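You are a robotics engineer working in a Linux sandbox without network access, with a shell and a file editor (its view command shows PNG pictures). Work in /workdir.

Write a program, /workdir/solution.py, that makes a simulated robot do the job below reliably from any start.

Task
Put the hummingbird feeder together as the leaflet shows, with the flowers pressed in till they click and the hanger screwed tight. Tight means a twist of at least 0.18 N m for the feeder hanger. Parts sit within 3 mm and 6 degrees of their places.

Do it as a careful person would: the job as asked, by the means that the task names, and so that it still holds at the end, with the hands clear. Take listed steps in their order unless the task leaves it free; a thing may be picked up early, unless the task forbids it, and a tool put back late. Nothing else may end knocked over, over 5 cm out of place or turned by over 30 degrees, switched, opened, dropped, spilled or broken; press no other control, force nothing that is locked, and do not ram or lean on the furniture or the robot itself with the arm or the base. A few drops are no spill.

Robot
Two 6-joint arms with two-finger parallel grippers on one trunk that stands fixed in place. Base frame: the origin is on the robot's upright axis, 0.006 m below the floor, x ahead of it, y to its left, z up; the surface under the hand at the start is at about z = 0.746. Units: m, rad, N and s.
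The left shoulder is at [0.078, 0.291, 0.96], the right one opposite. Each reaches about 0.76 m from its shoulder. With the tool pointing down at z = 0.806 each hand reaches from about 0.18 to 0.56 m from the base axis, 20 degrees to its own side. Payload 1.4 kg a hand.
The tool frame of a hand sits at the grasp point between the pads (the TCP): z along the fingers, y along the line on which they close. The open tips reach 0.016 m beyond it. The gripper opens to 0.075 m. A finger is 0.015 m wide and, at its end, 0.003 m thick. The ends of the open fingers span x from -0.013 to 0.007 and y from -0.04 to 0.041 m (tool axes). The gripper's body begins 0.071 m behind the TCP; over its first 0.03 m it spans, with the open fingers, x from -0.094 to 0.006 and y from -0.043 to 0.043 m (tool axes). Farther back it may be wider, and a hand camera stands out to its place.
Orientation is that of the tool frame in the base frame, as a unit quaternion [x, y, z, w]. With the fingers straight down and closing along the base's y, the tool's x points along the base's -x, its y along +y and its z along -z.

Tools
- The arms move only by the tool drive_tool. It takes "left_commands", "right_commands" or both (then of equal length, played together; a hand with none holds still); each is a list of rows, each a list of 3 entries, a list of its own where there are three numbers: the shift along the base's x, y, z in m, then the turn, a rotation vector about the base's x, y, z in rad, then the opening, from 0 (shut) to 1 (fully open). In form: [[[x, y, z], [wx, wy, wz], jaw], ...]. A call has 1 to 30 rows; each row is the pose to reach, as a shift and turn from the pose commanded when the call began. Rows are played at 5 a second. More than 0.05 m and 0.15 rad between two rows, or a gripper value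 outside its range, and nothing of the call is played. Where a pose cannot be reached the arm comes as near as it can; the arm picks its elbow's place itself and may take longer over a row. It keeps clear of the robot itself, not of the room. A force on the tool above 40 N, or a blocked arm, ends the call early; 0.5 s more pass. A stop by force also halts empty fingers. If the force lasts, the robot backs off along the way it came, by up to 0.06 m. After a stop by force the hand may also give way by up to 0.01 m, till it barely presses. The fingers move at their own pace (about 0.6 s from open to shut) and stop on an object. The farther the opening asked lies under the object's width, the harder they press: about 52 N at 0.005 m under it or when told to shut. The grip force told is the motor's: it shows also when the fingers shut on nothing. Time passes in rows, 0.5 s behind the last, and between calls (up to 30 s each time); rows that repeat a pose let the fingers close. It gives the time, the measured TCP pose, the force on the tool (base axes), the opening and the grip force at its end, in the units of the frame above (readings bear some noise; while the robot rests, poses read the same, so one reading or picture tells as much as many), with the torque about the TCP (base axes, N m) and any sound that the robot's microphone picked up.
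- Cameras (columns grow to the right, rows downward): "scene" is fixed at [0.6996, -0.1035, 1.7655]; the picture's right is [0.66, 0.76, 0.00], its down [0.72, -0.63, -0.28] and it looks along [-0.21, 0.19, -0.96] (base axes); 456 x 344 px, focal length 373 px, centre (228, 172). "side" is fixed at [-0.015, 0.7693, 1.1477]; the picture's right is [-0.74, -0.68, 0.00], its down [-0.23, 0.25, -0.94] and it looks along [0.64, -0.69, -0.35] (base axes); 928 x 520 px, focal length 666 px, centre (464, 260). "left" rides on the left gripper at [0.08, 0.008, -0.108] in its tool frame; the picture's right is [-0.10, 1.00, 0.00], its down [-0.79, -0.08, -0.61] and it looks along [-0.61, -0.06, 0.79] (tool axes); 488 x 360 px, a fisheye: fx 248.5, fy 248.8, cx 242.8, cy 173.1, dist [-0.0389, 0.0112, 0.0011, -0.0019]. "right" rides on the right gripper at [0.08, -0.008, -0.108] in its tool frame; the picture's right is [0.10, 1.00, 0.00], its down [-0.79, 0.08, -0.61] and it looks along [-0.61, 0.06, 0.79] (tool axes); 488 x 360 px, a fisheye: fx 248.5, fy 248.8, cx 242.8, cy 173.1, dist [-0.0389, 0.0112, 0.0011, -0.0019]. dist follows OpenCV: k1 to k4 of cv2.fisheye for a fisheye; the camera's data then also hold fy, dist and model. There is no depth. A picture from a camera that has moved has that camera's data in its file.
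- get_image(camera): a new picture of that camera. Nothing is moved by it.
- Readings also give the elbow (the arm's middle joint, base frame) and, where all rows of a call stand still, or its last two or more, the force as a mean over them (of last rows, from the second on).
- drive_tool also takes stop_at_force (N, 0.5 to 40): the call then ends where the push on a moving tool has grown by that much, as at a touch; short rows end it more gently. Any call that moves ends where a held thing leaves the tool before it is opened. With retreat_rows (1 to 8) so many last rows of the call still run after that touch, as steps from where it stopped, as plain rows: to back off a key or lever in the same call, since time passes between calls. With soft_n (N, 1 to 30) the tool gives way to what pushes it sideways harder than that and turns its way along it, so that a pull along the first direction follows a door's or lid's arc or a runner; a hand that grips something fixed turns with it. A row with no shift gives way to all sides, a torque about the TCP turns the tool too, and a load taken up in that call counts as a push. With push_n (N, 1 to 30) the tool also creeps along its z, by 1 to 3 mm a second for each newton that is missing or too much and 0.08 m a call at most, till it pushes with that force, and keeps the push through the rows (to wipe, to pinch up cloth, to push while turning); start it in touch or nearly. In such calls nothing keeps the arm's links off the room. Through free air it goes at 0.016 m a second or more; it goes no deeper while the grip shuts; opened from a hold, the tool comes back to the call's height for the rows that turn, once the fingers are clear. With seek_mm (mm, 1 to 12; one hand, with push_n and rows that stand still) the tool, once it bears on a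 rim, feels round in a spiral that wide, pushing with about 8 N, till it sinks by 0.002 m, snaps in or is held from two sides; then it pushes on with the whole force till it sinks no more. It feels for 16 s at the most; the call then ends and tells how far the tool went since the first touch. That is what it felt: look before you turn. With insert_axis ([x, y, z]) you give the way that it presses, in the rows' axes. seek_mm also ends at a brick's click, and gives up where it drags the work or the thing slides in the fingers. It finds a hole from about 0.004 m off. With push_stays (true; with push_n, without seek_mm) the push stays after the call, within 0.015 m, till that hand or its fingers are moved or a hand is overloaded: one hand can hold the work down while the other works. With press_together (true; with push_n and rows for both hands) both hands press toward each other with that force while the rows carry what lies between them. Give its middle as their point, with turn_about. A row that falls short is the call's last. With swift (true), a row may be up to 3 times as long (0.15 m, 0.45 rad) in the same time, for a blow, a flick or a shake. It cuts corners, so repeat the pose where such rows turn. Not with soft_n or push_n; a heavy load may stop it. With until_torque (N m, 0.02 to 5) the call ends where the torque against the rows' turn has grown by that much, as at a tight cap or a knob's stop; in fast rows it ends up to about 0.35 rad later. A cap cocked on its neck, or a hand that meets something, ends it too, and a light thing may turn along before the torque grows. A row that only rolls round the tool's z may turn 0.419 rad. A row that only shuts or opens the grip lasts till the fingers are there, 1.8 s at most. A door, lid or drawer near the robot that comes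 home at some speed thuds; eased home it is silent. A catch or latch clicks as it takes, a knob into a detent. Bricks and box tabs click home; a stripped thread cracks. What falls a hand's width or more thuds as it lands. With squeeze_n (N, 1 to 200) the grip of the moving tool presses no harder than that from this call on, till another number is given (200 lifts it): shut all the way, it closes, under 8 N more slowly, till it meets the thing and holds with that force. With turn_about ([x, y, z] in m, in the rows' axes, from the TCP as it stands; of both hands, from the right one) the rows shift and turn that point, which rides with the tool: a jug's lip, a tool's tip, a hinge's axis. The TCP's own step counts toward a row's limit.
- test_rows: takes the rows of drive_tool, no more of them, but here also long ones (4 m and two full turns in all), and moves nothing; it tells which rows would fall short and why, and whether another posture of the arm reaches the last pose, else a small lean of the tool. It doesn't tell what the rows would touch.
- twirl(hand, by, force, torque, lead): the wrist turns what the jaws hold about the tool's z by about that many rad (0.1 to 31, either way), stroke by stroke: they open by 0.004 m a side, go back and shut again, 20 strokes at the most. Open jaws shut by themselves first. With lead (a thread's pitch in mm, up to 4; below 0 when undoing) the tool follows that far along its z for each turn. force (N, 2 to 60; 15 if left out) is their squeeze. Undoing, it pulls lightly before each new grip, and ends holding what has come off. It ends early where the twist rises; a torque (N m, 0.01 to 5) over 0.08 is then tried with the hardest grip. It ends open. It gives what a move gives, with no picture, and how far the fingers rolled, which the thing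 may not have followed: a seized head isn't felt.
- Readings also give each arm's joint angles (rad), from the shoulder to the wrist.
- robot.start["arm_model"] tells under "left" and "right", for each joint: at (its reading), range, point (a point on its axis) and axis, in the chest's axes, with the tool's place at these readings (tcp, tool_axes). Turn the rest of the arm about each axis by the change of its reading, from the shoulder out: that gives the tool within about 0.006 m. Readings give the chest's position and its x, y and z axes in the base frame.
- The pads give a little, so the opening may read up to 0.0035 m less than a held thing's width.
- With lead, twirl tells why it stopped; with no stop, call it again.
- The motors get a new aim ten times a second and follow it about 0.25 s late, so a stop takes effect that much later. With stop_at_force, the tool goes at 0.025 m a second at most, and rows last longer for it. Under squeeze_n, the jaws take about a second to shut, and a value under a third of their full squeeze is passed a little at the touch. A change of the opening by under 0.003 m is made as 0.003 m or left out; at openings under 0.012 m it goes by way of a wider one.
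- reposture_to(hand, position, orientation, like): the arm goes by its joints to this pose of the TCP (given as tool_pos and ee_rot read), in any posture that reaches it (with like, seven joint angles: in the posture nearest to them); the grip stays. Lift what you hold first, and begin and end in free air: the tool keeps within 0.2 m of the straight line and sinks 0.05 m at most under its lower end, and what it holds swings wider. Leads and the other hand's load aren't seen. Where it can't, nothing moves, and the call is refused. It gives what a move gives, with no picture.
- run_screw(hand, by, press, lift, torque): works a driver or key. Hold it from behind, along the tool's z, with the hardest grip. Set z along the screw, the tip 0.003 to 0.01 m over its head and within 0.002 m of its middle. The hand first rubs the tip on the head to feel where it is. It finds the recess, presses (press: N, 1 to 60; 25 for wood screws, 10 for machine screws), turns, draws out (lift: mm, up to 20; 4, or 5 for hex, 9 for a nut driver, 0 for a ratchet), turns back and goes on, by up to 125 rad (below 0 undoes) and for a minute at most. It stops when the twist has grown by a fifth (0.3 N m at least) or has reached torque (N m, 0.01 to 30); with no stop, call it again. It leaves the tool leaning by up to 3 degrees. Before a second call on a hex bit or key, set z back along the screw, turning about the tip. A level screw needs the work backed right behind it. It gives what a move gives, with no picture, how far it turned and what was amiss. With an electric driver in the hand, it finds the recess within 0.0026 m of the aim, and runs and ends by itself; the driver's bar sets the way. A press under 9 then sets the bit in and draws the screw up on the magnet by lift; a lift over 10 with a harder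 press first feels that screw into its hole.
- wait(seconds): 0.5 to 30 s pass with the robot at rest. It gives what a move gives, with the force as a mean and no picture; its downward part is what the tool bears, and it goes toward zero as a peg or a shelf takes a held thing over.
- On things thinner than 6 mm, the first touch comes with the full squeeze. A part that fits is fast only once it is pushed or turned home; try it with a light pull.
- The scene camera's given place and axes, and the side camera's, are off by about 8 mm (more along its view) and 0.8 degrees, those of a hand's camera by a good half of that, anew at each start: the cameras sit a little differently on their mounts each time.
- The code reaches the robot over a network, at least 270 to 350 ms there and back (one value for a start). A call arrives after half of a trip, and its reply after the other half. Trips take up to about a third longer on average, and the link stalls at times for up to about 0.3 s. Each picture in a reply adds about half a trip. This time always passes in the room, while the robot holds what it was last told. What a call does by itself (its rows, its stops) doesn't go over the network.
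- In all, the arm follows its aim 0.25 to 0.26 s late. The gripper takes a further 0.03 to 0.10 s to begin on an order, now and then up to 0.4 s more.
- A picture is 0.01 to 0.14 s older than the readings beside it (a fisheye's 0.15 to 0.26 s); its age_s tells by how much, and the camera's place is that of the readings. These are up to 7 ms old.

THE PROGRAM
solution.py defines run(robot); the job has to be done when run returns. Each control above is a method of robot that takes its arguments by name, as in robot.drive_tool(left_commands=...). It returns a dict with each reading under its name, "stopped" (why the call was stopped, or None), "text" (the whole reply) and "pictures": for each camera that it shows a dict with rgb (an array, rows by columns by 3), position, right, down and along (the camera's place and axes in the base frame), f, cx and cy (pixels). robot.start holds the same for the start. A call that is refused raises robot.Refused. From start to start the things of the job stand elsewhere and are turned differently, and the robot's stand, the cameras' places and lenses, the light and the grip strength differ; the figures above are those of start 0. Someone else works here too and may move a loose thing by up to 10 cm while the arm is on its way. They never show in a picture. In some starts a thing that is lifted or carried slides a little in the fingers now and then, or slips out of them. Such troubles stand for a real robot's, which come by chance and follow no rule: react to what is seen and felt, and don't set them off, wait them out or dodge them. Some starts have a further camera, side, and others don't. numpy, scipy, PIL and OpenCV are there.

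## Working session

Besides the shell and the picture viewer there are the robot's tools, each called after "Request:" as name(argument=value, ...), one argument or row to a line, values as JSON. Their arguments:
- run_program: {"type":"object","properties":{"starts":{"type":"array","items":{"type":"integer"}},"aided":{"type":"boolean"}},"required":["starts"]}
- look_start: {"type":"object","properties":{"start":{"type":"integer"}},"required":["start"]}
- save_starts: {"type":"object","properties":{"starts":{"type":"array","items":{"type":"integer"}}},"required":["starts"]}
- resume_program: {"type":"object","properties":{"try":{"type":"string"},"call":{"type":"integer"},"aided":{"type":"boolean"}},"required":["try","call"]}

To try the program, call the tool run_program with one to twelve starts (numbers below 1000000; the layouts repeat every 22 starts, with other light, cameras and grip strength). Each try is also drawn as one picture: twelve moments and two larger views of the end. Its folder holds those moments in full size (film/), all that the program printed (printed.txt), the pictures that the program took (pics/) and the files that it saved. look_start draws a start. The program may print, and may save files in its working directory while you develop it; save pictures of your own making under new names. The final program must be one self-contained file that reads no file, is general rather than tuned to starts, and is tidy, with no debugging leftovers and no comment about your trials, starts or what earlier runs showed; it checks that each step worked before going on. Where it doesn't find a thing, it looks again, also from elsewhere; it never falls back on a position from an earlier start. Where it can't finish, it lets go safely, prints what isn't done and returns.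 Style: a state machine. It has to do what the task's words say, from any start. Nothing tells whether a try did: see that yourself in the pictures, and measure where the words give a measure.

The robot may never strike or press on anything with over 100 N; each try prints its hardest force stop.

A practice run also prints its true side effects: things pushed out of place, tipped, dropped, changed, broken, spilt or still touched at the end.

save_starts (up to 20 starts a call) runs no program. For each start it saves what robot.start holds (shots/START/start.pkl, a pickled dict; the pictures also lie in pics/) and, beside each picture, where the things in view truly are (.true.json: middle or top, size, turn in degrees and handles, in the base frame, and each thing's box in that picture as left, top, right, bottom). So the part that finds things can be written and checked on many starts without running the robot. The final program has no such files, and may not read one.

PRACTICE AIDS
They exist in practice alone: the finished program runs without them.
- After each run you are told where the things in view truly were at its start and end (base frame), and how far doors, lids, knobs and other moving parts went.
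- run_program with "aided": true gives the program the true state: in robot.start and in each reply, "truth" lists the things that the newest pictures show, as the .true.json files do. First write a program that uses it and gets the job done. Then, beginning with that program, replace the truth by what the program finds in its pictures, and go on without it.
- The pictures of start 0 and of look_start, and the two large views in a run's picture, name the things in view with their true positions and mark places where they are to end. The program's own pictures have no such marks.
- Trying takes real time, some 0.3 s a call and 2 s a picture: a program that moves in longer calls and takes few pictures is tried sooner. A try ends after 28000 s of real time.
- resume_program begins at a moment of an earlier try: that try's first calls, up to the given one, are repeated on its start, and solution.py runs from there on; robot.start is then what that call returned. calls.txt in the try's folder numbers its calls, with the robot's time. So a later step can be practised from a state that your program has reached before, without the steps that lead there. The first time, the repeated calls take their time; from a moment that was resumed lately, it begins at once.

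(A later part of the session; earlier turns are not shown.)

```bash
cd /workdir && cat src/f_relief.py src/g_plan.py src/h_rig.py
```

```text
# ---------------------------------------------------------------------------
# Free room over the table
# ---------------------------------------------------------------------------
PLATFORM = box((-75, 172), (-442, 442), (795, 863))


class Relief:
    """Height map of all that is in the way; every outline has a sloping margin."""

    CELL, CORNER, CELLS, SLOPE = 2 * MM, np.array([-0.8, -1.2]), (900, 1200), 6

    def __init__(self, world, without=None, margin=1.5 * MM):
        self.table, self.margin = world.table, margin
        self.heights = np.full(self.CELLS, world.table, np.float32)
        low, high = self.cell(PLATFORM[0, :2]), self.cell(PLATFORM[-1, :2])
        self.heights[low[0]:high[0] + 1, low[1]:high[1] + 1] = PLATFORM[-1, 2]
        for arm in world.arms.values():
            self.add(arm.kinematics.base, arm.kinematics.base, 0.055, 1.0)
        for obstacle in world.obstacles:
            self.add(*obstacle)
        for part in world.parts:
            if part is not without and not any(part.rides_on(arm) for arm in world.arms.values()):
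                self.add_part(part.shape, world.pose(part))

    def cell(self, xy):
        return np.clip(np.rint((xy - self.CORNER) / self.CELL).astype(int), 0, np.array(self.CELLS) - 1)

    def add(self, a, b, radius, top):
        """Adds what lies within the radius of the line from a to b, up to that height."""
        a, b, radius = a[:2], b[:2], radius + self.margin
        wide = radius + max(top - self.table, 0) / self.SLOPE
        low, high = self.cell(np.minimum(a, b) - wide), self.cell(np.maximum(a, b) + wide) + 1
        xy = np.moveaxis(np.mgrid[low[0]:high[0], low[1]:high[1]], 0, -1) * self.CELL + self.CORNER
        patch = self.heights[low[0]:high[0], low[1]:high[1]]
        patch[:] = np.maximum(patch, top - self.SLOPE * np.maximum(distance_to_line(xy, a, b) - radius, 0))

    def add_part(self, shape, at):
        for radius, foot, top in shape.drums:
            a, b = apply(at, [EZ * foot, EZ * top])
            self.add(a, b, radius, max(a[2], b[2]) + radius * np.sin(tilt_of(at)))

    def room(self, places):
        """How far each place is from the nearest thing."""
        cells = self.cell(places)
        free = (self.heights < self.table + 1 * MM).astype(np.uint8)
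        return cv2.distanceTransform(free, cv2.DIST_L2, 5)[cells[:, 0], cells[:, 1]] * self.CELL

    def clearance(self, poses, points):
        """The least height of the points over the relief, for each of (N, 4, 4) poses."""
        points = points @ poses[:, :3, :3].transpose(0, 2, 1) + poses[:, None, :3, 3]
        cells = self.cell(points[..., :2])
        return (points[..., 2] - self.heights[cells[..., 0], cells[..., 1]]).min(1)


# ---------------------------------------------------------------------------
# Planning grasps and regrasps
#
# The fingers always close on a level line across a part's axis.  Pitch and tilt are
# angles about that line, so a grasp keeps their difference, its lean.
# ---------------------------------------------------------------------------
Grip = namedtuple("Grip", "height width depth")      # along the axis, across it, beyond the TCP
Hold = namedtuple("Hold", "cost arm yaw pitch tilt point gap")

GRIPS = {shape: Grip(*np.multiply(grip, MM)) for shape, grip in {
    DISH: (56, 10, 6), COVER: (24, 31, 7), FLOWER: (21.5, 24, 10), GUARD: (11, 48, 9), HANGER: (11, 28, 8)}.items()}
CALYX_GRIP = Grip(12.5 * MM, 19 * MM, 10 * MM)
# Tilts (degrees) at which a part may be let go over the table, and the tilts it then settles at.
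RELEASES = {DISH: {0: 0}, COVER: {0: 0}, FLOWER: {0: 0, 75: 75, 90: 75, 100: 75},
            GUARD: {0: 0, 10: 0, 90: 90, 100: 90}, HANGER: {0: 0, 15: 0, 20: 0, 25: 0, 100: 100}}
YAWS = np.arange(-180, 180, 15) * DEG
PITCHES = np.arange(-40, 61, 5) * DEG
REGRASP_COST = 4.0
HOVER = 0.05


def grip_for(shape, lean):
    """A flower that is taken from its stem's side is held under its petals."""
    return CALYX_GRIP if shape is FLOWER and abs(wrap(lean)) > 100 * DEG else GRIPS[shape]


def tool_at(point, yaw, pitch, grip):
    axes = tool_axes(yaw, pitch)
    return pose(point - axes[:, 2] * grip.depth, axes)


def tilt_along(at, yaw):
    """A part's tilt, positive where its foot points along the yaw."""
    return np.arctan2(-at[:3, 2] @ rot(EZ * yaw)[:, 0], at[2, 2])


def grasp_key(arm, lean):
    return arm, round(lean / (5 * DEG)) % 72


class Planner:
    """Finds the cheapest chain of grasps that brings one part to where it is wanted."""

    def __init__(self, world, part):
        self.world, self.part, self.shape = world, part, part.shape
        self.tight, self.roomy = Relief(world, part, 1.5 * MM), Relief(world, part, 7 * MM)
        self.next = {}           # grasp -> (cost to the end, hold in which it is let go, whether that is the goal)

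    def holds(self, at, yaws, pitches=PITCHES):
        """The ways in which the arms can hold the part at this pose."""
        options = [(yaw, pitch, tilt_along(at, yaw)) for yaw in yaws for pitch in pitches]
        return self.rate([Hold(0, None, yaw, pitch, tilt, apply(at, EZ * grip_for(self.shape, pitch - tilt).height), 0)
                          for yaw, pitch, tilt in options])

    def rate(self, holds):
        """Keeps the holds that are within reach and clear, each with its arm, finger gap and cost."""
        tools = np.array([tool_at(h.point, h.yaw, h.pitch, grip_for(self.shape, h.pitch - h.tilt)) for h in holds])
        rooms, elbows = {}, {}
        for arm in self.world.arms.values():
            joints, room = arm.posture(np.array([tools, pose(EZ * HOVER) @ tools]))
            rooms[arm], elbows[arm] = np.minimum(room[0], room[1] + 0.05), joints[..., 2].min(0)
        some = np.flatnonzero(np.maximum(*rooms.values()) > 0.01)
        width = GRIPS[self.shape].width
        crowding, gaps = np.full(len(holds), np.inf), np.zeros(len(holds))
        for cost, relief, gap in ((0, self.roomy, 22 * MM), (1, self.tight, 18 * MM), (2.5, self.tight, 9 * MM)):
            clear = relief.clearance(tools[some], gripper_at(width + gap).points) > 1 * MM
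            crowding[some[clear]], gaps[some[clear]], some = cost, gap, some[~clear]
        rated = []
        for arm, room in rooms.items():
            for i in np.flatnonzero((room > 0.01) & (crowding < np.inf)):
                hold, bearing = holds[i], arm.kinematics.bearing(holds[i].point)
                if bearing * np.sign(arm.kinematics.base[1]) > -65 * DEG:
                    cost = (crowding[i] + 0.1 / (room[i] + 0.04) + 0.25 * wrap(hold.yaw - bearing)**2
                            + ((hold.pitch - 8 * DEG) / (45 * DEG))**4 + (max(0.9 - elbows[arm][i], 0) / 0.3)**2)
                    rated.append(hold._replace(cost=cost, arm=arm, gap=gaps[i]))
        return rated

    def spots(self):
        """Some free places on the table, each the roomiest of its neighbourhood."""
        places = self.world.table_places()
        reach = np.min([arm.kinematics.distance(places) for arm in self.world.arms.values()], 0)
        worth = np.minimum(self.tight.room(places), 0.09) - 0.2 * np.abs(reach - 0.35)
        spots = []
        while len(spots) < 8 and worth.max() > 0.015:
            spots.append(places[worth.argmax()])
            worth[norm(places - spots[-1], axis=1) < 0.08] = 0
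        return spots

    def offer(self, hold, cost, final):
        key = grasp_key(hold.arm, hold.pitch - hold.tilt)
        if cost < self.next.get(key, (np.inf,))[0]:
            self.next[key] = cost, hold, final

    def cost_from(self, hold):
        return hold.cost + self.next.get(grasp_key(hold.arm, hold.pitch - hold.tilt), (np.inf,))[0]

    def add_goals(self, holds):
        for hold in holds:
            self.offer(hold, hold.cost, True)

    def add_regrasps(self):
        """Adds the ways that put the part down on the table and take it up again."""
        releases = {sign * a: sign * b for a, b in RELEASES[self.shape].items() for sign in (1, -1)}
        stops = []
        for number, spot in enumerate(self.spots()):
            for tilt, rest in releases.items():
                at = self.shape.resting(spot, self.world.table, abs(tilt) * DEG)
                heights = [apply(at, EZ * grip_for(self.shape, pitch - tilt * DEG).height)[2] for pitch in PITCHES]
                for hold in self.rate([Hold(0, None, yaw, pitch, tilt * DEG, np.r_[spot, height], 0)
                                       for yaw in YAWS for pitch, height in zip(PITCHES, heights)]):
                    heading = round(hold.yaw / DEG + 180 * (rest < 0)) % 360 if rest else None
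                    stops.append((hold, (number, heading), abs(tilt - rest)))
        for _ in range(3):
            onward = {}
            for hold, place, fall in stops:
                if not fall:
                    onward[place] = min(onward.get(place, np.inf), self.cost_from(hold))
            for hold, place, fall in stops:
                self.offer(hold, hold.cost + REGRASP_COST + (fall / 15)**2 + onward.get(place, np.inf), False)

    def best_pick(self):
        """The best way to take the part up from where it lies, or None."""
        at = self.world.pose(self.part)
        heading = np.arctan2(at[1, 2], at[0, 2])
        holds = self.holds(at, YAWS if abs(at[2, 2]) > 0.98 else [heading, heading + np.pi])
        if min(map(self.cost_from, holds), default=0) > REGRASP_COST + 1:
            self.add_regrasps()
        return min((hold for hold in holds if self.cost_from(hold) < np.inf), key=self.cost_from, default=None)

    def best_release(self):
        """For the part in the hand: the hold in which to let it go, and whether that is the goal."""
        key = grasp_key(self.part.holder, np.arctan2(-self.part.local[0, 2], -self.part.local[2, 2]))
        if key not in self.next:
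            self.add_regrasps()
        return self.next.get(key, (0, None, False))[1:]


# ---------------------------------------------------------------------------
# Moving and looking
# ---------------------------------------------------------------------------
FULL_OPENING = 75 * MM


class Setback(Exception):
    """A step did not work."""


class Servo:
    """Turns wanted joint readings into rows, allowing for the joints' friction and softness."""

    SLACK = np.array([2.0, 6.5, 2.5, 4.5, 4.0, 4.0]) * 1e-3      # rad by which a joint trails
    GIVE = 1 / np.array([80, 80, 80, 10, 10, 10])                # rad for each N m

    def __init__(self, arm):
        self.arm, self.kinematics = arm, arm.kinematics
        self.opening, self.trim = FULL_OPENING, np.zeros(6)
        self.restart()

    def restart(self):
        """Takes the measured pose as the commanded one."""
        self.command, self.aim = self.arm.reading, self.kinematics.solve(self.arm.reading)[0]
        self.lag, self.push = np.zeros(6), 0.0

    def commands(self, path, push):
        """The poses to command for a path, none farther from the last than a row can go."""
        commands = [self.command]
        for joints, self.push in zip(path, np.linspace(self.push, push, len(path) + 1)[1:]):
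            self.lag = np.clip(self.lag + 2 * (joints - self.aim), -self.SLACK, self.SLACK)
            self.aim, last = joints, commands[-1]
            strain = -self.push * self.GIVE * self.kinematics.jacobian(joints)[2]
            step = step_to(last, self.kinematics.chain(joints + self.lag + self.trim + strain)[0])
            count = int(max(norm(step[:3]) / 0.048, norm(step[3:]) / 0.145)) + 1
            commands += [moved(last, step * (i + 1) / count) for i in range(count)]
        return commands[1:]

    def rows(self, commands):
        steps, self.command = [step_to(self.command, command) for command in commands], commands[-1]
        jaw = float(np.clip(self.opening / FULL_OPENING, 0, 1))
        return [[step[:3].tolist(), step[3:].tolist(), jaw] for step in steps]

    def correct(self):
        """Learns from where a move through free air has ended."""
        miss = self.aim - self.kinematics.solve(self.arm.reading)[0]
        self.trim = np.clip(self.trim + 0.25 * np.clip(miss, -0.012, 0.012), -0.02, 0.02)


class Rig:
    """Drives the arms and takes pictures, and keeps the world up to date."""

    def __init__(self, robot):
        self.robot, self.world = robot, World(robot.start)
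        self.servos = {arm: Servo(arm) for arm in self.world.arms.values()}
        self.sounds = []

    def call(self, control, **arguments):
        try:
            reply = getattr(self.robot, control)(**arguments)
        except self.robot.Refused as refusal:
            raise Setback(f"{control} was refused: {refusal}") from refusal
        if control != "get_image":
            self.world.read(reply)
        if reply.get("heard"):
            self.sounds.append(str(reply["heard"]))
        return reply

    def picture(self, camera):
        picture = Picture(camera, self.call("get_image", camera=camera)["pictures"][camera])
        self.world.aim(picture)
        return picture

    def look(self, camera):
        return self.world.see(self.picture(camera))

    def follow(self, arm, path, push=0.0, free=True, **options):
        """Drives through joint readings, a row for each, while the downward push (N) changes evenly."""
        servo = self.servos[arm]
        commands = servo.commands(path, push)
        for i in range(0, len(commands), 30):
            rows = servo.rows(commands[i:i + 30])
            reply = self.call("drive_tool", **{arm.name + "_commands": rows}, **options)
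            if reply["stopped"]:
                servo.restart()
                return reply["stopped"]
        if free:
            servo.correct()
        return None

    def hold(self, arm, rows=1, push=0.0, **options):
        return self.follow(arm, [self.servos[arm].aim] * rows, push, free=False, **options)

    def grip(self, arm, opening, **options):
        self.servos[arm].opening = opening
        return self.hold(arm, 2, **options)

    def glide(self, arm, tool, pace=0.008, **options):
        """Goes straight to a true pose, by at most the pace in a row."""
        kinematics = arm.kinematics
        origin = kinematics.chain(self.servos[arm].aim)[0]
        step = step_to(origin, arm.reading_for(tool))
        count = int(1.5 * max(norm(step[:3]) / pace, norm(step[3:]) / 0.1)) + 2
        shares = (1 - np.cos(np.linspace(0, np.pi, count + 1)[1:])) / 2
        return self.follow(arm, kinematics.solve(np.array([moved(origin, step * s) for s in shares]))[0], **options)

    def settle(self, arm, tool, tolerance=1.0 * MM, tries=5):
        """Glides to a pose and corrects the place till it is within the tolerance (twice that in height)."""
        for _ in range(tries):
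            self.glide(arm, tool, 0.005)
            if norm(step_to(arm.tool, tool)[:3] * [1, 1, 0.5]) < tolerance:
                break

    def load_points(self, arm):
        """Points on the gripper and on what it carries, in the tool frame."""
        points = [gripper_at(round(width, 3)).points for width in {arm.width, max(arm.width, self.servos[arm].opening)}]
        for part in self.world.parts:
            if part.rides_on(arm):
                points.append(apply(inv(arm.tool) @ self.world.pose(part), part.shape.points))
        return np.vstack(points)

    def raised(self, arm, tool, height):
        """Joint readings for the tool lifted to that height, drawn in or tipped up as needed."""
        ahead = rot(EZ * arm.kinematics.bearing(tool[:3, 3]))
        rise = max(height - tool[2, 3], 0)
        changes = sorted(((inward, tip) for inward in np.arange(-0.06, 0.2, 0.02) for tip in np.arange(0, 1.2, 0.15)),
                         key=lambda c: abs(c[0]) + 0.15 * c[1])
        joints, room = arm.posture(np.array([moved(tool, np.r_[EZ * rise - inward * ahead[:, 0], -tip * ahead[:, 1]])
                                             for inward, tip in changes]))
        return joints[(room > min(0.03, rise)).argmax()]

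    def route(self, arm, tool):
        """Joint readings along the lowest clear way, up, across and down, to a true pose."""
        relief, points = Relief(self.world), self.load_points(arm)
        goal, room = arm.posture(tool)
        if room < -0.05:
            raise Setback(f"the {arm.name} arm cannot reach there")
        ends = relief.clearance(np.array([arm.tool, tool]), points)
        for height in min(arm.tool[2, 3], tool[2, 3]) + np.arange(0, 0.3, 0.02):
            corners = [arm.joints, self.raised(arm, arm.tool, height), self.raised(arm, tool, height), goal]
            joints = []
            for a, b in zip(corners, corners[1:]):
                steps = np.array([arm.kinematics.jacobian(q) @ (b - a) for q in np.linspace(a, b, 4)])
                count = max(norm(steps[:, :3], axis=1).max() / 0.035, norm(steps[:, 3:], axis=1).max() / 0.125)
                joints += list(np.linspace(a, b, 4 * int(count + 0.9) + 1)[1:])
            tools = np.array([arm.stand @ arm.kinematics.chain(q + arm.errors[Arm.OFFSET])[0] for q in joints or [goal]])
            away = [norm(tools[:, :2, 3] - end[:2, 3], axis=1) + 0.05 * norm(tools[:, :3, :3] - end[:3, :3], axis=(1, 2))
                    for end in (arm.tool, tool)]
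            wanted = np.minimum(0.025, (ends[:, None] - 4 * MM + 0.2 * np.array(away)).min(0))
            if (relief.clearance(tools, points) > wanted).all():
                return joints[3:-1:4] + joints[-2:-1] + [arm.kinematics.solve(arm.reading_for(tool))[0]] * 2
        raise Setback(f"no clear way for the {arm.name} arm")

    def travel(self, arm, tool):
        stopped = self.follow(arm, self.route(arm, tool))
        if stopped:
            raise Setback(stopped)

    def station(self, arm, bearing, distance=0.25, height=0.96, pitch=10 * DEG):
        """A pose in free air that faces along the bearing."""
        place = arm.kinematics.base + distance * rot(EZ * bearing)[:, 0]
        return pose([place[0], place[1], height], tool_axes(bearing, pitch))

    def park(self, arm):
        tool = self.station(arm, np.sign(arm.kinematics.base[1]) * 25 * DEG)
        if norm(step_to(arm.tool, tool)[:3]) > 0.04:
            self.travel(arm, tool)
```

```bash
cd /workdir/dev && cat mk.sh aid.py rec.py xlib.py x5.py x3.py
```

```text
#!/bin/sh
cd /workdir
if [ -z "$1" ]; then cat src/*.py > solution.py; else cat src/*.py dev/aid.py dev/rec.py $(for f in "$@"; do echo dev/$f; done) > solution.py; fi
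python3 -m py_compile solution.py && rm -rf __pycache__
KIND={'feeder dish':DISH,'feeder cover':COVER,'feeder flower':FLOWER,'ant guard':GUARD,'feeder hanger':HANGER}
def true_pose(t):
    R=rot(EZ*t['yaw']*DEG)@rot(EX*t['tilt']*DEG)
    return pose(np.array(t['centre'])-R@KIND[t['name']].middle,R)
def draw(pic,items,S=3):
    im=cv2.resize(np.clip(pic.rgb,0,255).astype(np.uint8),None,fx=S,fy=S,interpolation=cv2.INTER_CUBIC)
    for px,col in items:
        for u in px: cv2.circle(im,tuple(int(v) for v in np.round(((u+0.5)*S-0.5)*16)),12,col,-1,cv2.LINE_AA,4)
    return im
import pickle, time, traceback, sys
np.set_printoptions(precision=2, suppress=True, linewidth=170)
class Recorder:
    def __init__(s, robot):
        s.r=robot; s.start=robot.start; s.Refused=robot.Refused; s.log=[('start',{},robot.start)]; s.last=robot.start; s.truth=[t for t in robot.start.get('truth',[]) if t['name'] in KIND]
    def __getattr__(s, name):
        def f(**k):
            try: r=getattr(s.r,name)(**k)
            except s.Refused as e:
                s.log.append((name,k,str(e))); raise
            s.log.append((name,k,r))
            if name!='get_image': s.last=r
            if r.get('truth'): s.truth=[t for t in r['truth'] if t['name'] in KIND]
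            return r
        return f
OUT=None; REC=None
def say(*a):
    print(len(REC.log)-1,*a,file=OUT or sys.stdout,flush=True)
def recorded(main):
    def run(robot):
        global OUT,REC
        REC=Recorder(robot); live=getattr(robot,'replay',None) is not True
        if live: OUT=open('o.txt','w')
        try: main(REC)
        except Exception:
            say(traceback.format_exc()); print(traceback.format_exc()[-200:])
        finally:
            if live: pickle.dump(REC.log,open('log.pkl','wb')); OUT.close()
    return run
def extra(r):
    known=('t','text','pictures','truth','chest position','chest axes')
    return {k:v for k,v in r.items() if k not in known and not k.startswith(('left_','right_')) and 'allow' not in k and v is not None}
GRIP={DISH:(56,10,6),COVER:(24,30,7),FLOWER:(22,23,8),GUARD:(11,48,9),HANGER:(11,28,8)}
def tool_on(shape,at,yaw,pitch,g=None):
    h,w,d=g or GRIP[shape]; axes=tool_axes(yaw,pitch)
    return pose(apply(at,EZ*h*MM)-axes[:,2]*d*MM,axes)
def mm(v): return (np.asarray(v)*1e3).round(1)
def st6(s): return f'{mm(s[:3])} {(s[3:]/DEG).round(1)}'
class Lab(Rig):
    def begin(s):
        W=s.world; s.L,s.R=W.arms['left'],W.arms['right']
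        T=list(REC.truth)
        for a in(s.L,s.R): s.park(a)
        p=s.picture('scene')
        T=REC.truth+[t for t in T if all(norm(np.array(t['centre'])-u['centre'])>.01 for u in REC.truth)]
        W.table=T[0]['centre'][2]-KIND[T[0]['name']].middle[2] if T[0]['tilt']==0 else W.table
        for t in T: W.add(KIND[t['name']],true_pose(t),4)
        s.P={k:[p for p in W.parts if p.shape is k] for k in GRIP}
        s.report(W.see(p))
        for a in(s.L,s.R):
            for w in (50,75):
                s.grip(a,w*MM); f=W.see_fingers(s.picture(a.name)); say('fingers',f.support,mm(a.errors[20:]))
            d=W.middle(s.P[DISH][0]); b=a.kinematics.bearing(d)
            for db,r,h,p in ((0,.27,.95,0),(.35,.35,.9,15),(-.2,.33,.9,10)):
                t=s.station(a,b+db*np.sign(a.kinematics.base[1]),r,h,p*DEG)
                s.travel(a,t); s.look(a.name)
            s.park(a)
    def report(s,F):
        say('  see',' '.join(f'{p.shape.name[0]}:{f.support:.2f}/{f.surprise:.0f}/{f.share:.1f}' for p,f in F.items() if f.share>0.15)); return F
    def look(s,c): return s.report(Rig.look(s,c))
    def true(s,part):
        c=[t for t in REC.truth if KIND[t['name']] is part.shape]
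        if not c: return None
        t=min(c,key=lambda t:norm(t['centre']-s.world.middle(part)))
        return f"{part.shape.name} true {mm(t['centre'])} tilt {t['tilt']} yaw {t['yaw']} est-true {mm(s.world.middle(part)-t['centre'])} tilt {tilt_of(s.world.pose(part))/DEG:.1f}"
    def pick(s,a,part,yaw,pitch,g=None,squeeze=200,lift=.03):
        W=s.world; g=g or GRIP[part.shape]; G=lambda:tool_on(part.shape,W.pose(part),yaw,pitch,g)
        s.park(W.arms[OTHER[a.name]])
        s.servos[a].opening=min(g[1]+22,75)*MM
        s.travel(a,moved(G(),EZ*.05)); f=s.look(a.name)[part]
        if not f.good:
            t=min([t for t in REC.truth if KIND[t['name']] is part.shape],key=lambda t:norm(t['centre']-W.middle(part)))
            if norm(t['centre']-W.middle(part))>.012:
                say('moved'); W.put_on_table(part,true_pose(t),5); s.travel(a,moved(G(),EZ*.05)); s.look(a.name)
        s.glide(a,moved(G(),EZ*.015)); s.look(a.name)
        s.settle(a,G()); s.look(a.name); say('before',s.true(part),st6(step_to(a.tool,G())))
        r=s.grip(a,0,squeeze_n=squeeze); say('gripped',mm(a.width),REC.last[a.name+'_grasp_force'],r)
        W.attach(part,a); W.loosen(part,spread_of([.7,1.5,.7],[1,1,1],a.tool[:3,:3]))
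        if part.shape is FLOWER: part.spin_known=False; W.loosen(part,spread_of([0]*3,[0,0,10],W.pose(part)[:3,:3]))
        s.glide(a,moved(a.tool,EZ*lift)); s.look(a.name); say('lifted',s.true(part),a.force,mm(a.width))
    def tool_for(s,part,at): return at@inv(part.local)
    def put(s,a,part,at,hover=.015):
        W=s.world
        s.travel(a,moved(s.tool_for(part,at),EZ*hover)); s.look(a.name)
        G=s.tool_for(part,at)
        r=s.glide(a,moved(G,-EZ*.001),.003,free=False); say('down',st6(step_to(G,a.tool)),a.force,extra(REC.last))
        s.release(a,part); W.loosen(part,spread_of([1,1,2],[3,3,3])); W.settle(part)
        s.glide(a,moved(a.tool,EZ*.04)); s.look(a.name); say('put',s.true(part))
    def release(s,a,part,holder=None):
        s.world.attach(part,holder); r=s.grip(a,a.width+16*MM); say('released',extra(REC.last))
    def plumb(s,part,point,yaw,tilt=0):
        """tool pose that has the held part's origin at point with that tilt"""
        lean=np.arctan2(-part.local[0,2],-part.local[2,2])
        t=pose((0,0,0),tool_axes(yaw,lean+tilt))@part.local
        return s.tool_for(part,pose(point,rot(turn_onto(t[:3,2],-tool_axes(yaw,tilt)[:,2]))@t[:3,:3]))
    def bring(s,part,goals,squeeze=200):
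        W=s.world
        for i in range(5):
            t0=time.time(); P=Planner(W,part); P.add_goals(goals(P)); h=P.best_pick(); say('pick',h.arm.name,h.yaw/DEG,h.pitch/DEG,h.tilt/DEG,P.cost_from(h),time.time()-t0)
            g=np.array(grip_for(part.shape,h.pitch-h.tilt))/MM; g[1]+=h.gap/MM-22; a=h.arm
            s.pick(a,part,h.yaw,h.pitch,tuple(g),squeeze)
            c,h,final=P.next[grasp_key(a,h.pitch-h.tilt)]; say('release',final,h.yaw/DEG,h.pitch/DEG,h.tilt/DEG,h.point)
            if final: return h
            def at():
                t=s.plumb(part,(0,0,0),h.yaw,h.tilt)@part.local
                return moved(t,np.r_[(h.point-apply(t,EZ*g[0]*MM))[:2],W.table-apply(t,part.shape.points)[:,2].min()])
            s.travel(a,moved(s.tool_for(part,at()),EZ*.025)); W.loosen(part,spread_of([.3]*3,[1,4,1],a.tool[:3,:3])); s.look(a.name); say(s.true(part))
            s.put(a,part,at(),.01)
            t=min([t for t in REC.truth if KIND[t['name']] is part.shape],key=lambda t:norm(t['centre']-W.middle(part)))
            if t['tilt']==0 and part.shape is HANGER: W.put_on_table(part,true_pose(t),3)
    def onto_rod(s,part,z0):
        W=s.world; dish=s.P[DISH][0]
        h=s.bring(part,lambda P:[h._replace(cost=h.cost+((h.pitch-.3)/.35)**2) for h in P.holds(moved(W.pose(dish),EZ*z0*MM),YAWS)]); a=h.arm
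        G=lambda z:s.plumb(part,apply(W.pose(dish),EZ*z*MM),h.yaw)
        s.travel(a,G(105)); s.look(a.name); s.settle(a,G(86)); s.look(a.name); say(s.true(part),s.true(dish))
        for z in (76,64,z0-1):
            s.glide(a,G(z),.003 if z>60 else .008,free=False); say(z,st6(step_to(G(z),a.tool)),a.force,extra(REC.last))
        s.release(a,part,dish); W.loosen(part,spread_of([1,1,3],[2,2,2])); W.loosen(dish,spread_of([2,2,0],[0,0,2]))
        s.glide(a,moved(a.tool,EZ*.05)); s.look(a.name); say(s.true(part),s.true(dish),mm(part.local[:3,3]))
    def closeups(s,a,part,views):
        W=s.world; s.park(W.arms[OTHER[a.name]]); s.servos[a].opening=.075
        for dyaw,pitch,elev,dist in views:
            m=W.middle(part); yaw=a.kinematics.bearing(m)+dyaw*DEG; ax=tool_axes(yaw,pitch*DEG)
            for dist in np.arange(dist,.25,.01):
                eye=m+dist*(EZ*np.sin(elev*DEG)-rot(EZ*yaw)[:,0]*np.cos(elev*DEG)); T=pose(eye-ax@a.mount[:3,3],ax)
                c=Relief(W).clearance(T[None],gripper_at(.075).points)[0]
                if c>.008: break
            say('view',pitch,elev,dist)
            if c<.006 or a.posture(T)[1]<.02: say('skip view',c); continue
            s.travel(a,moved(T,EZ*.012)); s.glide(a,T); s.hold(a,2); s.look(a.name); say('closeup',part.shape.name)
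@recorded
def run(robot):
    s=Lab(robot); s.begin(); W=s.world; L,R=s.L,s.R
    dish,cover,guard,hg=(s.P[k][0] for k in(DISH,COVER,GUARD,HANGER))
    mode={0.3228:'A',0.3029:'B',0.2937:'C',0.3441:'D',0.2627:'E',0.3121:'F',0.3297:'F'}[robot.start['left_tool_pos'][0]]
    rack={'E':[[.52,-.1],[.505,-.26]],'F':[[.48,-.2],[.48,-.21]],'A': [[0.466, -0.082], [0.485, -0.252]], 'B': [[0.474, -0.068], [0.467, -0.229]], 'C': [[0.446, -0.191], [0.463, -0.026]], 'D': [[0.491, -0.133], [0.474, 0.031]]}[mode]
    W.obstacles.append((np.array(rack[0]),np.array(rack[1]),.017,W.table+.013))
    if mode=='D':
        V=[(0,15,80,.06),(0,30,55,.06),(20,40,30,.06),(-20,48,15,.065)]
        fl=sorted(s.P[FLOWER],key=lambda p:R.kinematics.distance(W.middle(p)))
        s.closeups(R,[p for p in fl if tilt_of(W.pose(p))<1][0],V)
        for a in (L,R): s.closeups(a,[p for p in fl if tilt_of(W.pose(p))>1][0],V)
        s.closeups(L,hg,[(0,15,80,.08),(-30,30,50,.08),(-45,42,20,.08)]); s.closeups(R,hg,[(-30,30,50,.08),(-30,45,15,.08),(45,45,15,.08)])
        s.closeups(R,guard,[(0,25,70,.08),(0,35,45,.08),(0,46,20,.08)])
        s.closeups(L,cover,[(0,0,75,.11),(0,20,35,.11),(0,52,5,.12)])
        s.closeups(L,dish,[(0,0,75,.14),(0,25,35,.12),(0,60,0,.14)])
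    if mode=='F':
        a=R; b=-.3; s.servos[a].opening=.046
        G=lambda h,p=66:tool_at(np.r_[(a.kinematics.base+.58*rot(EZ*b)[:,0])[:2],W.table+h],b,p*DEG,GRIPS[FLOWER])
        s.travel(a,G(.07)); s.picture('scene')
        for h in np.arange(.05,.015,-.004):
            s.glide(a,G(h),.003,free=False); s.call('wait',seconds=.5); say('cam',h,st6(step_to(G(h),a.tool)),a.force,a.moment,'clear',mm(apply(a.tool,gripper_at(.046).points)[:,2].min()-W.table))
            if a.force[2]>5: break
        s.picture('scene'); s.glide(a,G(.08)); s.park(a)
        f=max(s.P[FLOWER],key=lambda p:W.middle(p)[0]-.3*abs(W.middle(p)[1])); a=min((L,R),key=lambda a:a.kinematics.distance(W.middle(f))); b=a.kinematics.bearing(W.middle(f)); s.servos[a].opening=.046; s.travel(a,s.station(a,b,.52,.93,.6)); s.look(a.name)
        def H(j3,h,p=56):
            m=apply(W.pose(f),EZ*.0215); ds=np.arange(0,.06,.0005)
            for d in ds:
                T=tool_at(m+EZ*h-d*rot(EZ*b)[:,0],b,p*DEG,GRIPS[FLOWER])
                if a.posture(T)[0][2]>j3-.15 and a.kinematics.solve(a.reading_for(T))[0][2]>j3: say('short',d); return T
        s.travel(a,H(.8,.04)); s.look(a.name)
        for j3,h in((.8,.01),(.6,.005),(.45,.002),(.36,.002),(.3,.002)):
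            s.glide(a,H(j3,h),.003); s.hold(a,2); s.look(a.name); say(j3,a.joints,s.servos[a].aim,a.force,extra(REC.last),s.true(f),mm(apply(inv(a.tool)@W.pose(f),EZ*.0215)))
        s.picture('scene'); s.grip(a,0,squeeze_n=10); s.picture(a.name); say(mm(a.width),s.true(f)); W.attach(f,a)
        s.glide(a,moved(a.tool,EZ*.015-.04*rot(EZ*b)[:,0])); s.picture(a.name); say(mm(a.width),s.true(f))
        s.grip(a,0,squeeze_n=200); s.picture(a.name); say(mm(a.width),s.true(f))
        s.glide(a,moved(a.tool,-EZ*.015)); s.grip(a,.05); s.glide(a,moved(a.tool,EZ*.05))
        return
    s.onto_rod(cover,23)
    if mode in 'CDE':
        free=list(PORTS)
        for f in sorted(s.P[FLOWER],key=lambda p:-tilt_of(W.pose(p)))[:3]:
            def goals(P): return [h._replace(cost=h.cost+((h.pitch-.38)/.3)**2) for q in free for h in P.holds(moved(W.pose(cover),W.pose(cover)[:3,:3]@(q-EZ*.008)),YAWS,PITCHES[8:18])]
            h=s.bring(f,goals,200 if mode=='E' else 25); a=h.arm
            port=free.pop(int(np.argmin([norm((apply(W.pose(cover),q)-h.point)[:2]) for q in free])))
            G=lambda z:s.plumb(f,apply(W.pose(cover),port+EZ*z*MM),h.yaw)
            s.travel(a,G(25)); s.look(a.name)
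            for k in range(5):
                s.settle(a,G(5)); s.look(a.name); say(s.true(f),s.true(cover))
                s.glide(a,G(-5),.002,push=1.5,free=False); e=step_to(G(0),a.tool); s.picture(a.name); say('touch',st6(e),a.force,s.true(f))
                if e[2]<-.003: break
                W.loosen(dish,spread_of([1,1,0],[0,0,1])); W.loosen(f,spread_of([.5]*3,[1,4,1],a.tool[:3,:3]))
            n0=len(s.sounds)
            if mode=='E':
                s.release(a,f,cover); s.glide(a,moved(a.tool,EZ*.025)); W.loosen(f,spread_of([1,1,3],[3,3,10])); s.look(a.name); say('loose',s.true(f),mm(f.local[:3,3]-port)); s.grip(a,0)
                T=lambda z:pose(apply(W.pose(cover),port+EZ*z*MM),tool_axes(h.yaw,h.pitch))@pose((-.006,0,-.016))
                s.settle(a,T(22)); s.look(a.name); s.glide(a,T(14),.003,push=2,free=False)
                for n in(5,8,12,16):
                    s.hold(a,3,push=n); s.call('wait',seconds=.5); say('top push',n,st6(step_to(T(0),a.tool)),a.force,s.sounds[n0:])
                s.picture(a.name); s.hold(a,4); s.glide(a,T(60)); s.grip(a,.05)
                W.reset(f,cover,pose(port-EZ*.0105),spread_of([.3,.3,2],[1,1,10])); f.spin_known=False; W.loosen(dish,spread_of([4,4,0],[0,0,3]));W.loosen(cover,spread_of([0,0,0],[0,0,4])); s.look(a.name); say(s.true(f),s.true(cover)); continue
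            s.glide(a,G(-10.5),.003,push=3,free=False)
            for n in(6,9,13,18):
                s.hold(a,3,push=n); s.call('wait',seconds=.5); say('push',n,st6(step_to(G(0),a.tool)),a.force,s.sounds[n0:])
                if len(s.sounds)>n0: break
            s.hold(a,6); s.picture(a.name); say('eased',st6(step_to(G(0),a.tool)),s.true(f),s.true(cover))
            s.release(a,f,cover); W.reset(f,cover,pose(port-EZ*.0105),spread_of([.3,.3,2],[1,1,10])); f.spin_known=False; W.loosen(dish,spread_of([4,4,0],[0,0,3]));W.loosen(cover,spread_of([0,0,0],[0,0,4]))
            s.glide(a,moved(a.tool,EZ*.05)); s.look(a.name); say(s.true(f),mm(f.local[:3,3]-port),s.sounds[n0:])
        return
@recorded
def run(robot):
    s=Lab(robot); s.begin(); W=s.world; L,R=s.L,s.R
    dish,cover,guard,hg=(s.P[k][0] for k in(DISH,COVER,GUARD,HANGER))
    mode={0.3228:'A',0.3029:'B',0.2937:'C',0.3441:'D'}[robot.start['left_tool_pos'][0]]
    rack={'A': [[0.466, -0.082], [0.485, -0.252]], 'B': [[0.474, -0.068], [0.467, -0.229]], 'C': [[0.446, -0.191], [0.463, -0.026]], 'D': [[0.491, -0.133], [0.474, 0.031]]}[mode]
    W.obstacles.append((np.array(rack[0]),np.array(rack[1]),.017,W.table+.013))
    if mode=='D':
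        V=[(0,15,80,.06),(0,30,55,.06),(20,40,30,.06),(-20,48,15,.065)]
        fl=sorted(s.P[FLOWER],key=lambda p:R.kinematics.distance(W.middle(p)))
        s.closeups(R,[p for p in fl if tilt_of(W.pose(p))<1][0],V)
        for a in (L,R): s.closeups(a,[p for p in fl if tilt_of(W.pose(p))>1][0],V)
        s.closeups(L,hg,[(0,15,80,.08),(-30,30,50,.08),(-45,42,20,.08)]); s.closeups(R,hg,[(-30,30,50,.08),(-30,45,15,.08),(45,45,15,.08)])
        s.closeups(R,guard,[(0,25,70,.08),(0,35,45,.08),(0,46,20,.08)])
        s.closeups(L,cover,[(0,0,75,.11),(0,20,35,.11),(0,52,5,.12)])
        s.closeups(L,dish,[(0,0,75,.14),(0,25,35,.12),(0,60,0,.14)])
    s.onto_rod(cover,23)
    if mode in 'CD':
        free=list(PORTS)
        for f in sorted(s.P[FLOWER],key=lambda p:tilt_of(W.pose(p))):
            def goals(P): return [h._replace(cost=h.cost+((h.pitch-.38)/.3)**2) for q in free for h in P.holds(moved(W.pose(cover),W.pose(cover)[:3,:3]@(q-EZ*.008)),YAWS,PITCHES[8:18])]
            h=s.bring(f,goals,200 if mode=='C' else 25); a=h.arm
            port=free.pop(int(np.argmin([norm((apply(W.pose(cover),q)-h.point)[:2]) for q in free])))
            G=lambda z:s.plumb(f,apply(W.pose(cover),port+EZ*z*MM),h.yaw)
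            s.travel(a,G(25)); s.look(a.name)
            for k in range(5):
                s.settle(a,G(5)); s.look(a.name); say(s.true(f),s.true(cover))
                s.glide(a,G(-5),.002,push=1.5,free=False); e=step_to(G(0),a.tool); s.picture(a.name); say('touch',st6(e),a.force,s.true(f))
                if e[2]<-.003: break
                W.loosen(dish,spread_of([1,1,0],[0,0,1])); W.loosen(f,spread_of([.5]*3,[1,4,1],a.tool[:3,:3]))
            n0=len(s.sounds)
            s.glide(a,G(-10.5),.003,push=3,free=False)
            for n in(6,9,13,18,24,30):
                s.hold(a,3,push=n); s.call('wait',seconds=.5); say('push',n,st6(step_to(G(0),a.tool)),a.force,s.sounds[n0:])
                if len(s.sounds)>n0 and len(free)!=4: break
            s.hold(a,6); s.picture(a.name); say('eased',st6(step_to(G(0),a.tool)),s.true(f),s.true(cover))
            s.release(a,f,cover); W.reset(f,cover,pose(port-EZ*.0105),spread_of([.3,.3,2],[1,1,10])); f.spin_known=False; W.loosen(dish,spread_of([4,4,0],[0,0,3]));W.loosen(cover,spread_of([0,0,0],[0,0,4]))
            s.glide(a,moved(a.tool,EZ*.05)); s.look(a.name); say(s.true(f),mm(f.local[:3,3]-port),s.sounds[n0:])
        return
    s.onto_rod(guard,54)
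    h=s.bring(hg,lambda P:[h for h in P.holds(moved(W.pose(dish),EZ*.07),YAWS,[0.]) if h.arm is L]); a=L
    b=a.kinematics.bearing(W.middle(dish))
    G=lambda z,y=0:s.plumb(hg,apply(W.pose(dish),EZ*z*MM),b+y*DEG)
    s.travel(a,G(110,90)); s.look(a.name)
    for k in range(4):
        s.settle(a,G(86,90)); s.look(a.name); say(s.true(hg),s.true(dish))
        s.glide(a,G(74,90),.002,push=1.5,free=False); e=step_to(G(0,90),a.tool); s.picture(a.name); say('touch',st6(e),a.force,s.true(hg),s.sounds)
        if e[2]<.0795: break
    z=e[2]/MM; push=4 if mode=='A' else 10
    for stroke in range(12):
        s.hold(a,3,push=push)
        for y0 in(90,30,-30):
            path=[a.kinematics.solve(a.reading_for(G(z,y)))[0] for y in np.linspace(y0,y0-60,10)[1:]]
            st=s.follow(a,path+path[-1:]*2,push,free=False); s.picture('side')
            t={t['name']:t for t in REC.truth}
            say(stroke,y0-60,push,st6(step_to(G(0,y0-60),a.tool)),a.force,a.moment,st,s.sounds,*[(mm(t[k]['centre']),t[k]['yaw'],t[k]['tilt']) for k in('feeder hanger','feeder dish') if k in t])
        z=step_to(G(0,-90),a.tool)[2]/MM
        s.hold(a,4); s.grip(a,.042)
        W.attach(hg,dish); W.loosen(dish,spread_of([3,3,0],[0,0,10])); dish.spin_known=cover.spin_known=False; W.loosen(cover,spread_of([0,0,0],[0,0,10]))
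        W.reset(hg,dish,pose(EZ*z*MM),spread_of([.3,.3,2],[1,1,20])); hg.spin_known=False
        T=lambda y:tool_at(apply(W.pose(dish),EZ*(z+12)*MM),b+y*DEG,0.,GRIPS[HANGER])
        s.follow(a,[a.kinematics.solve(a.reading_for(T(y)))[0] for y in np.linspace(-90,90,26)[1:]]); s.hold(a,1); s.look(a.name)
        s.settle(a,T(90)); s.grip(a,0); W.attach(hg,a)
        if stroke>=5: push=min(push+5,32)
    s.grip(a,.05); s.glide(a,moved(a.tool,EZ*.09))
```

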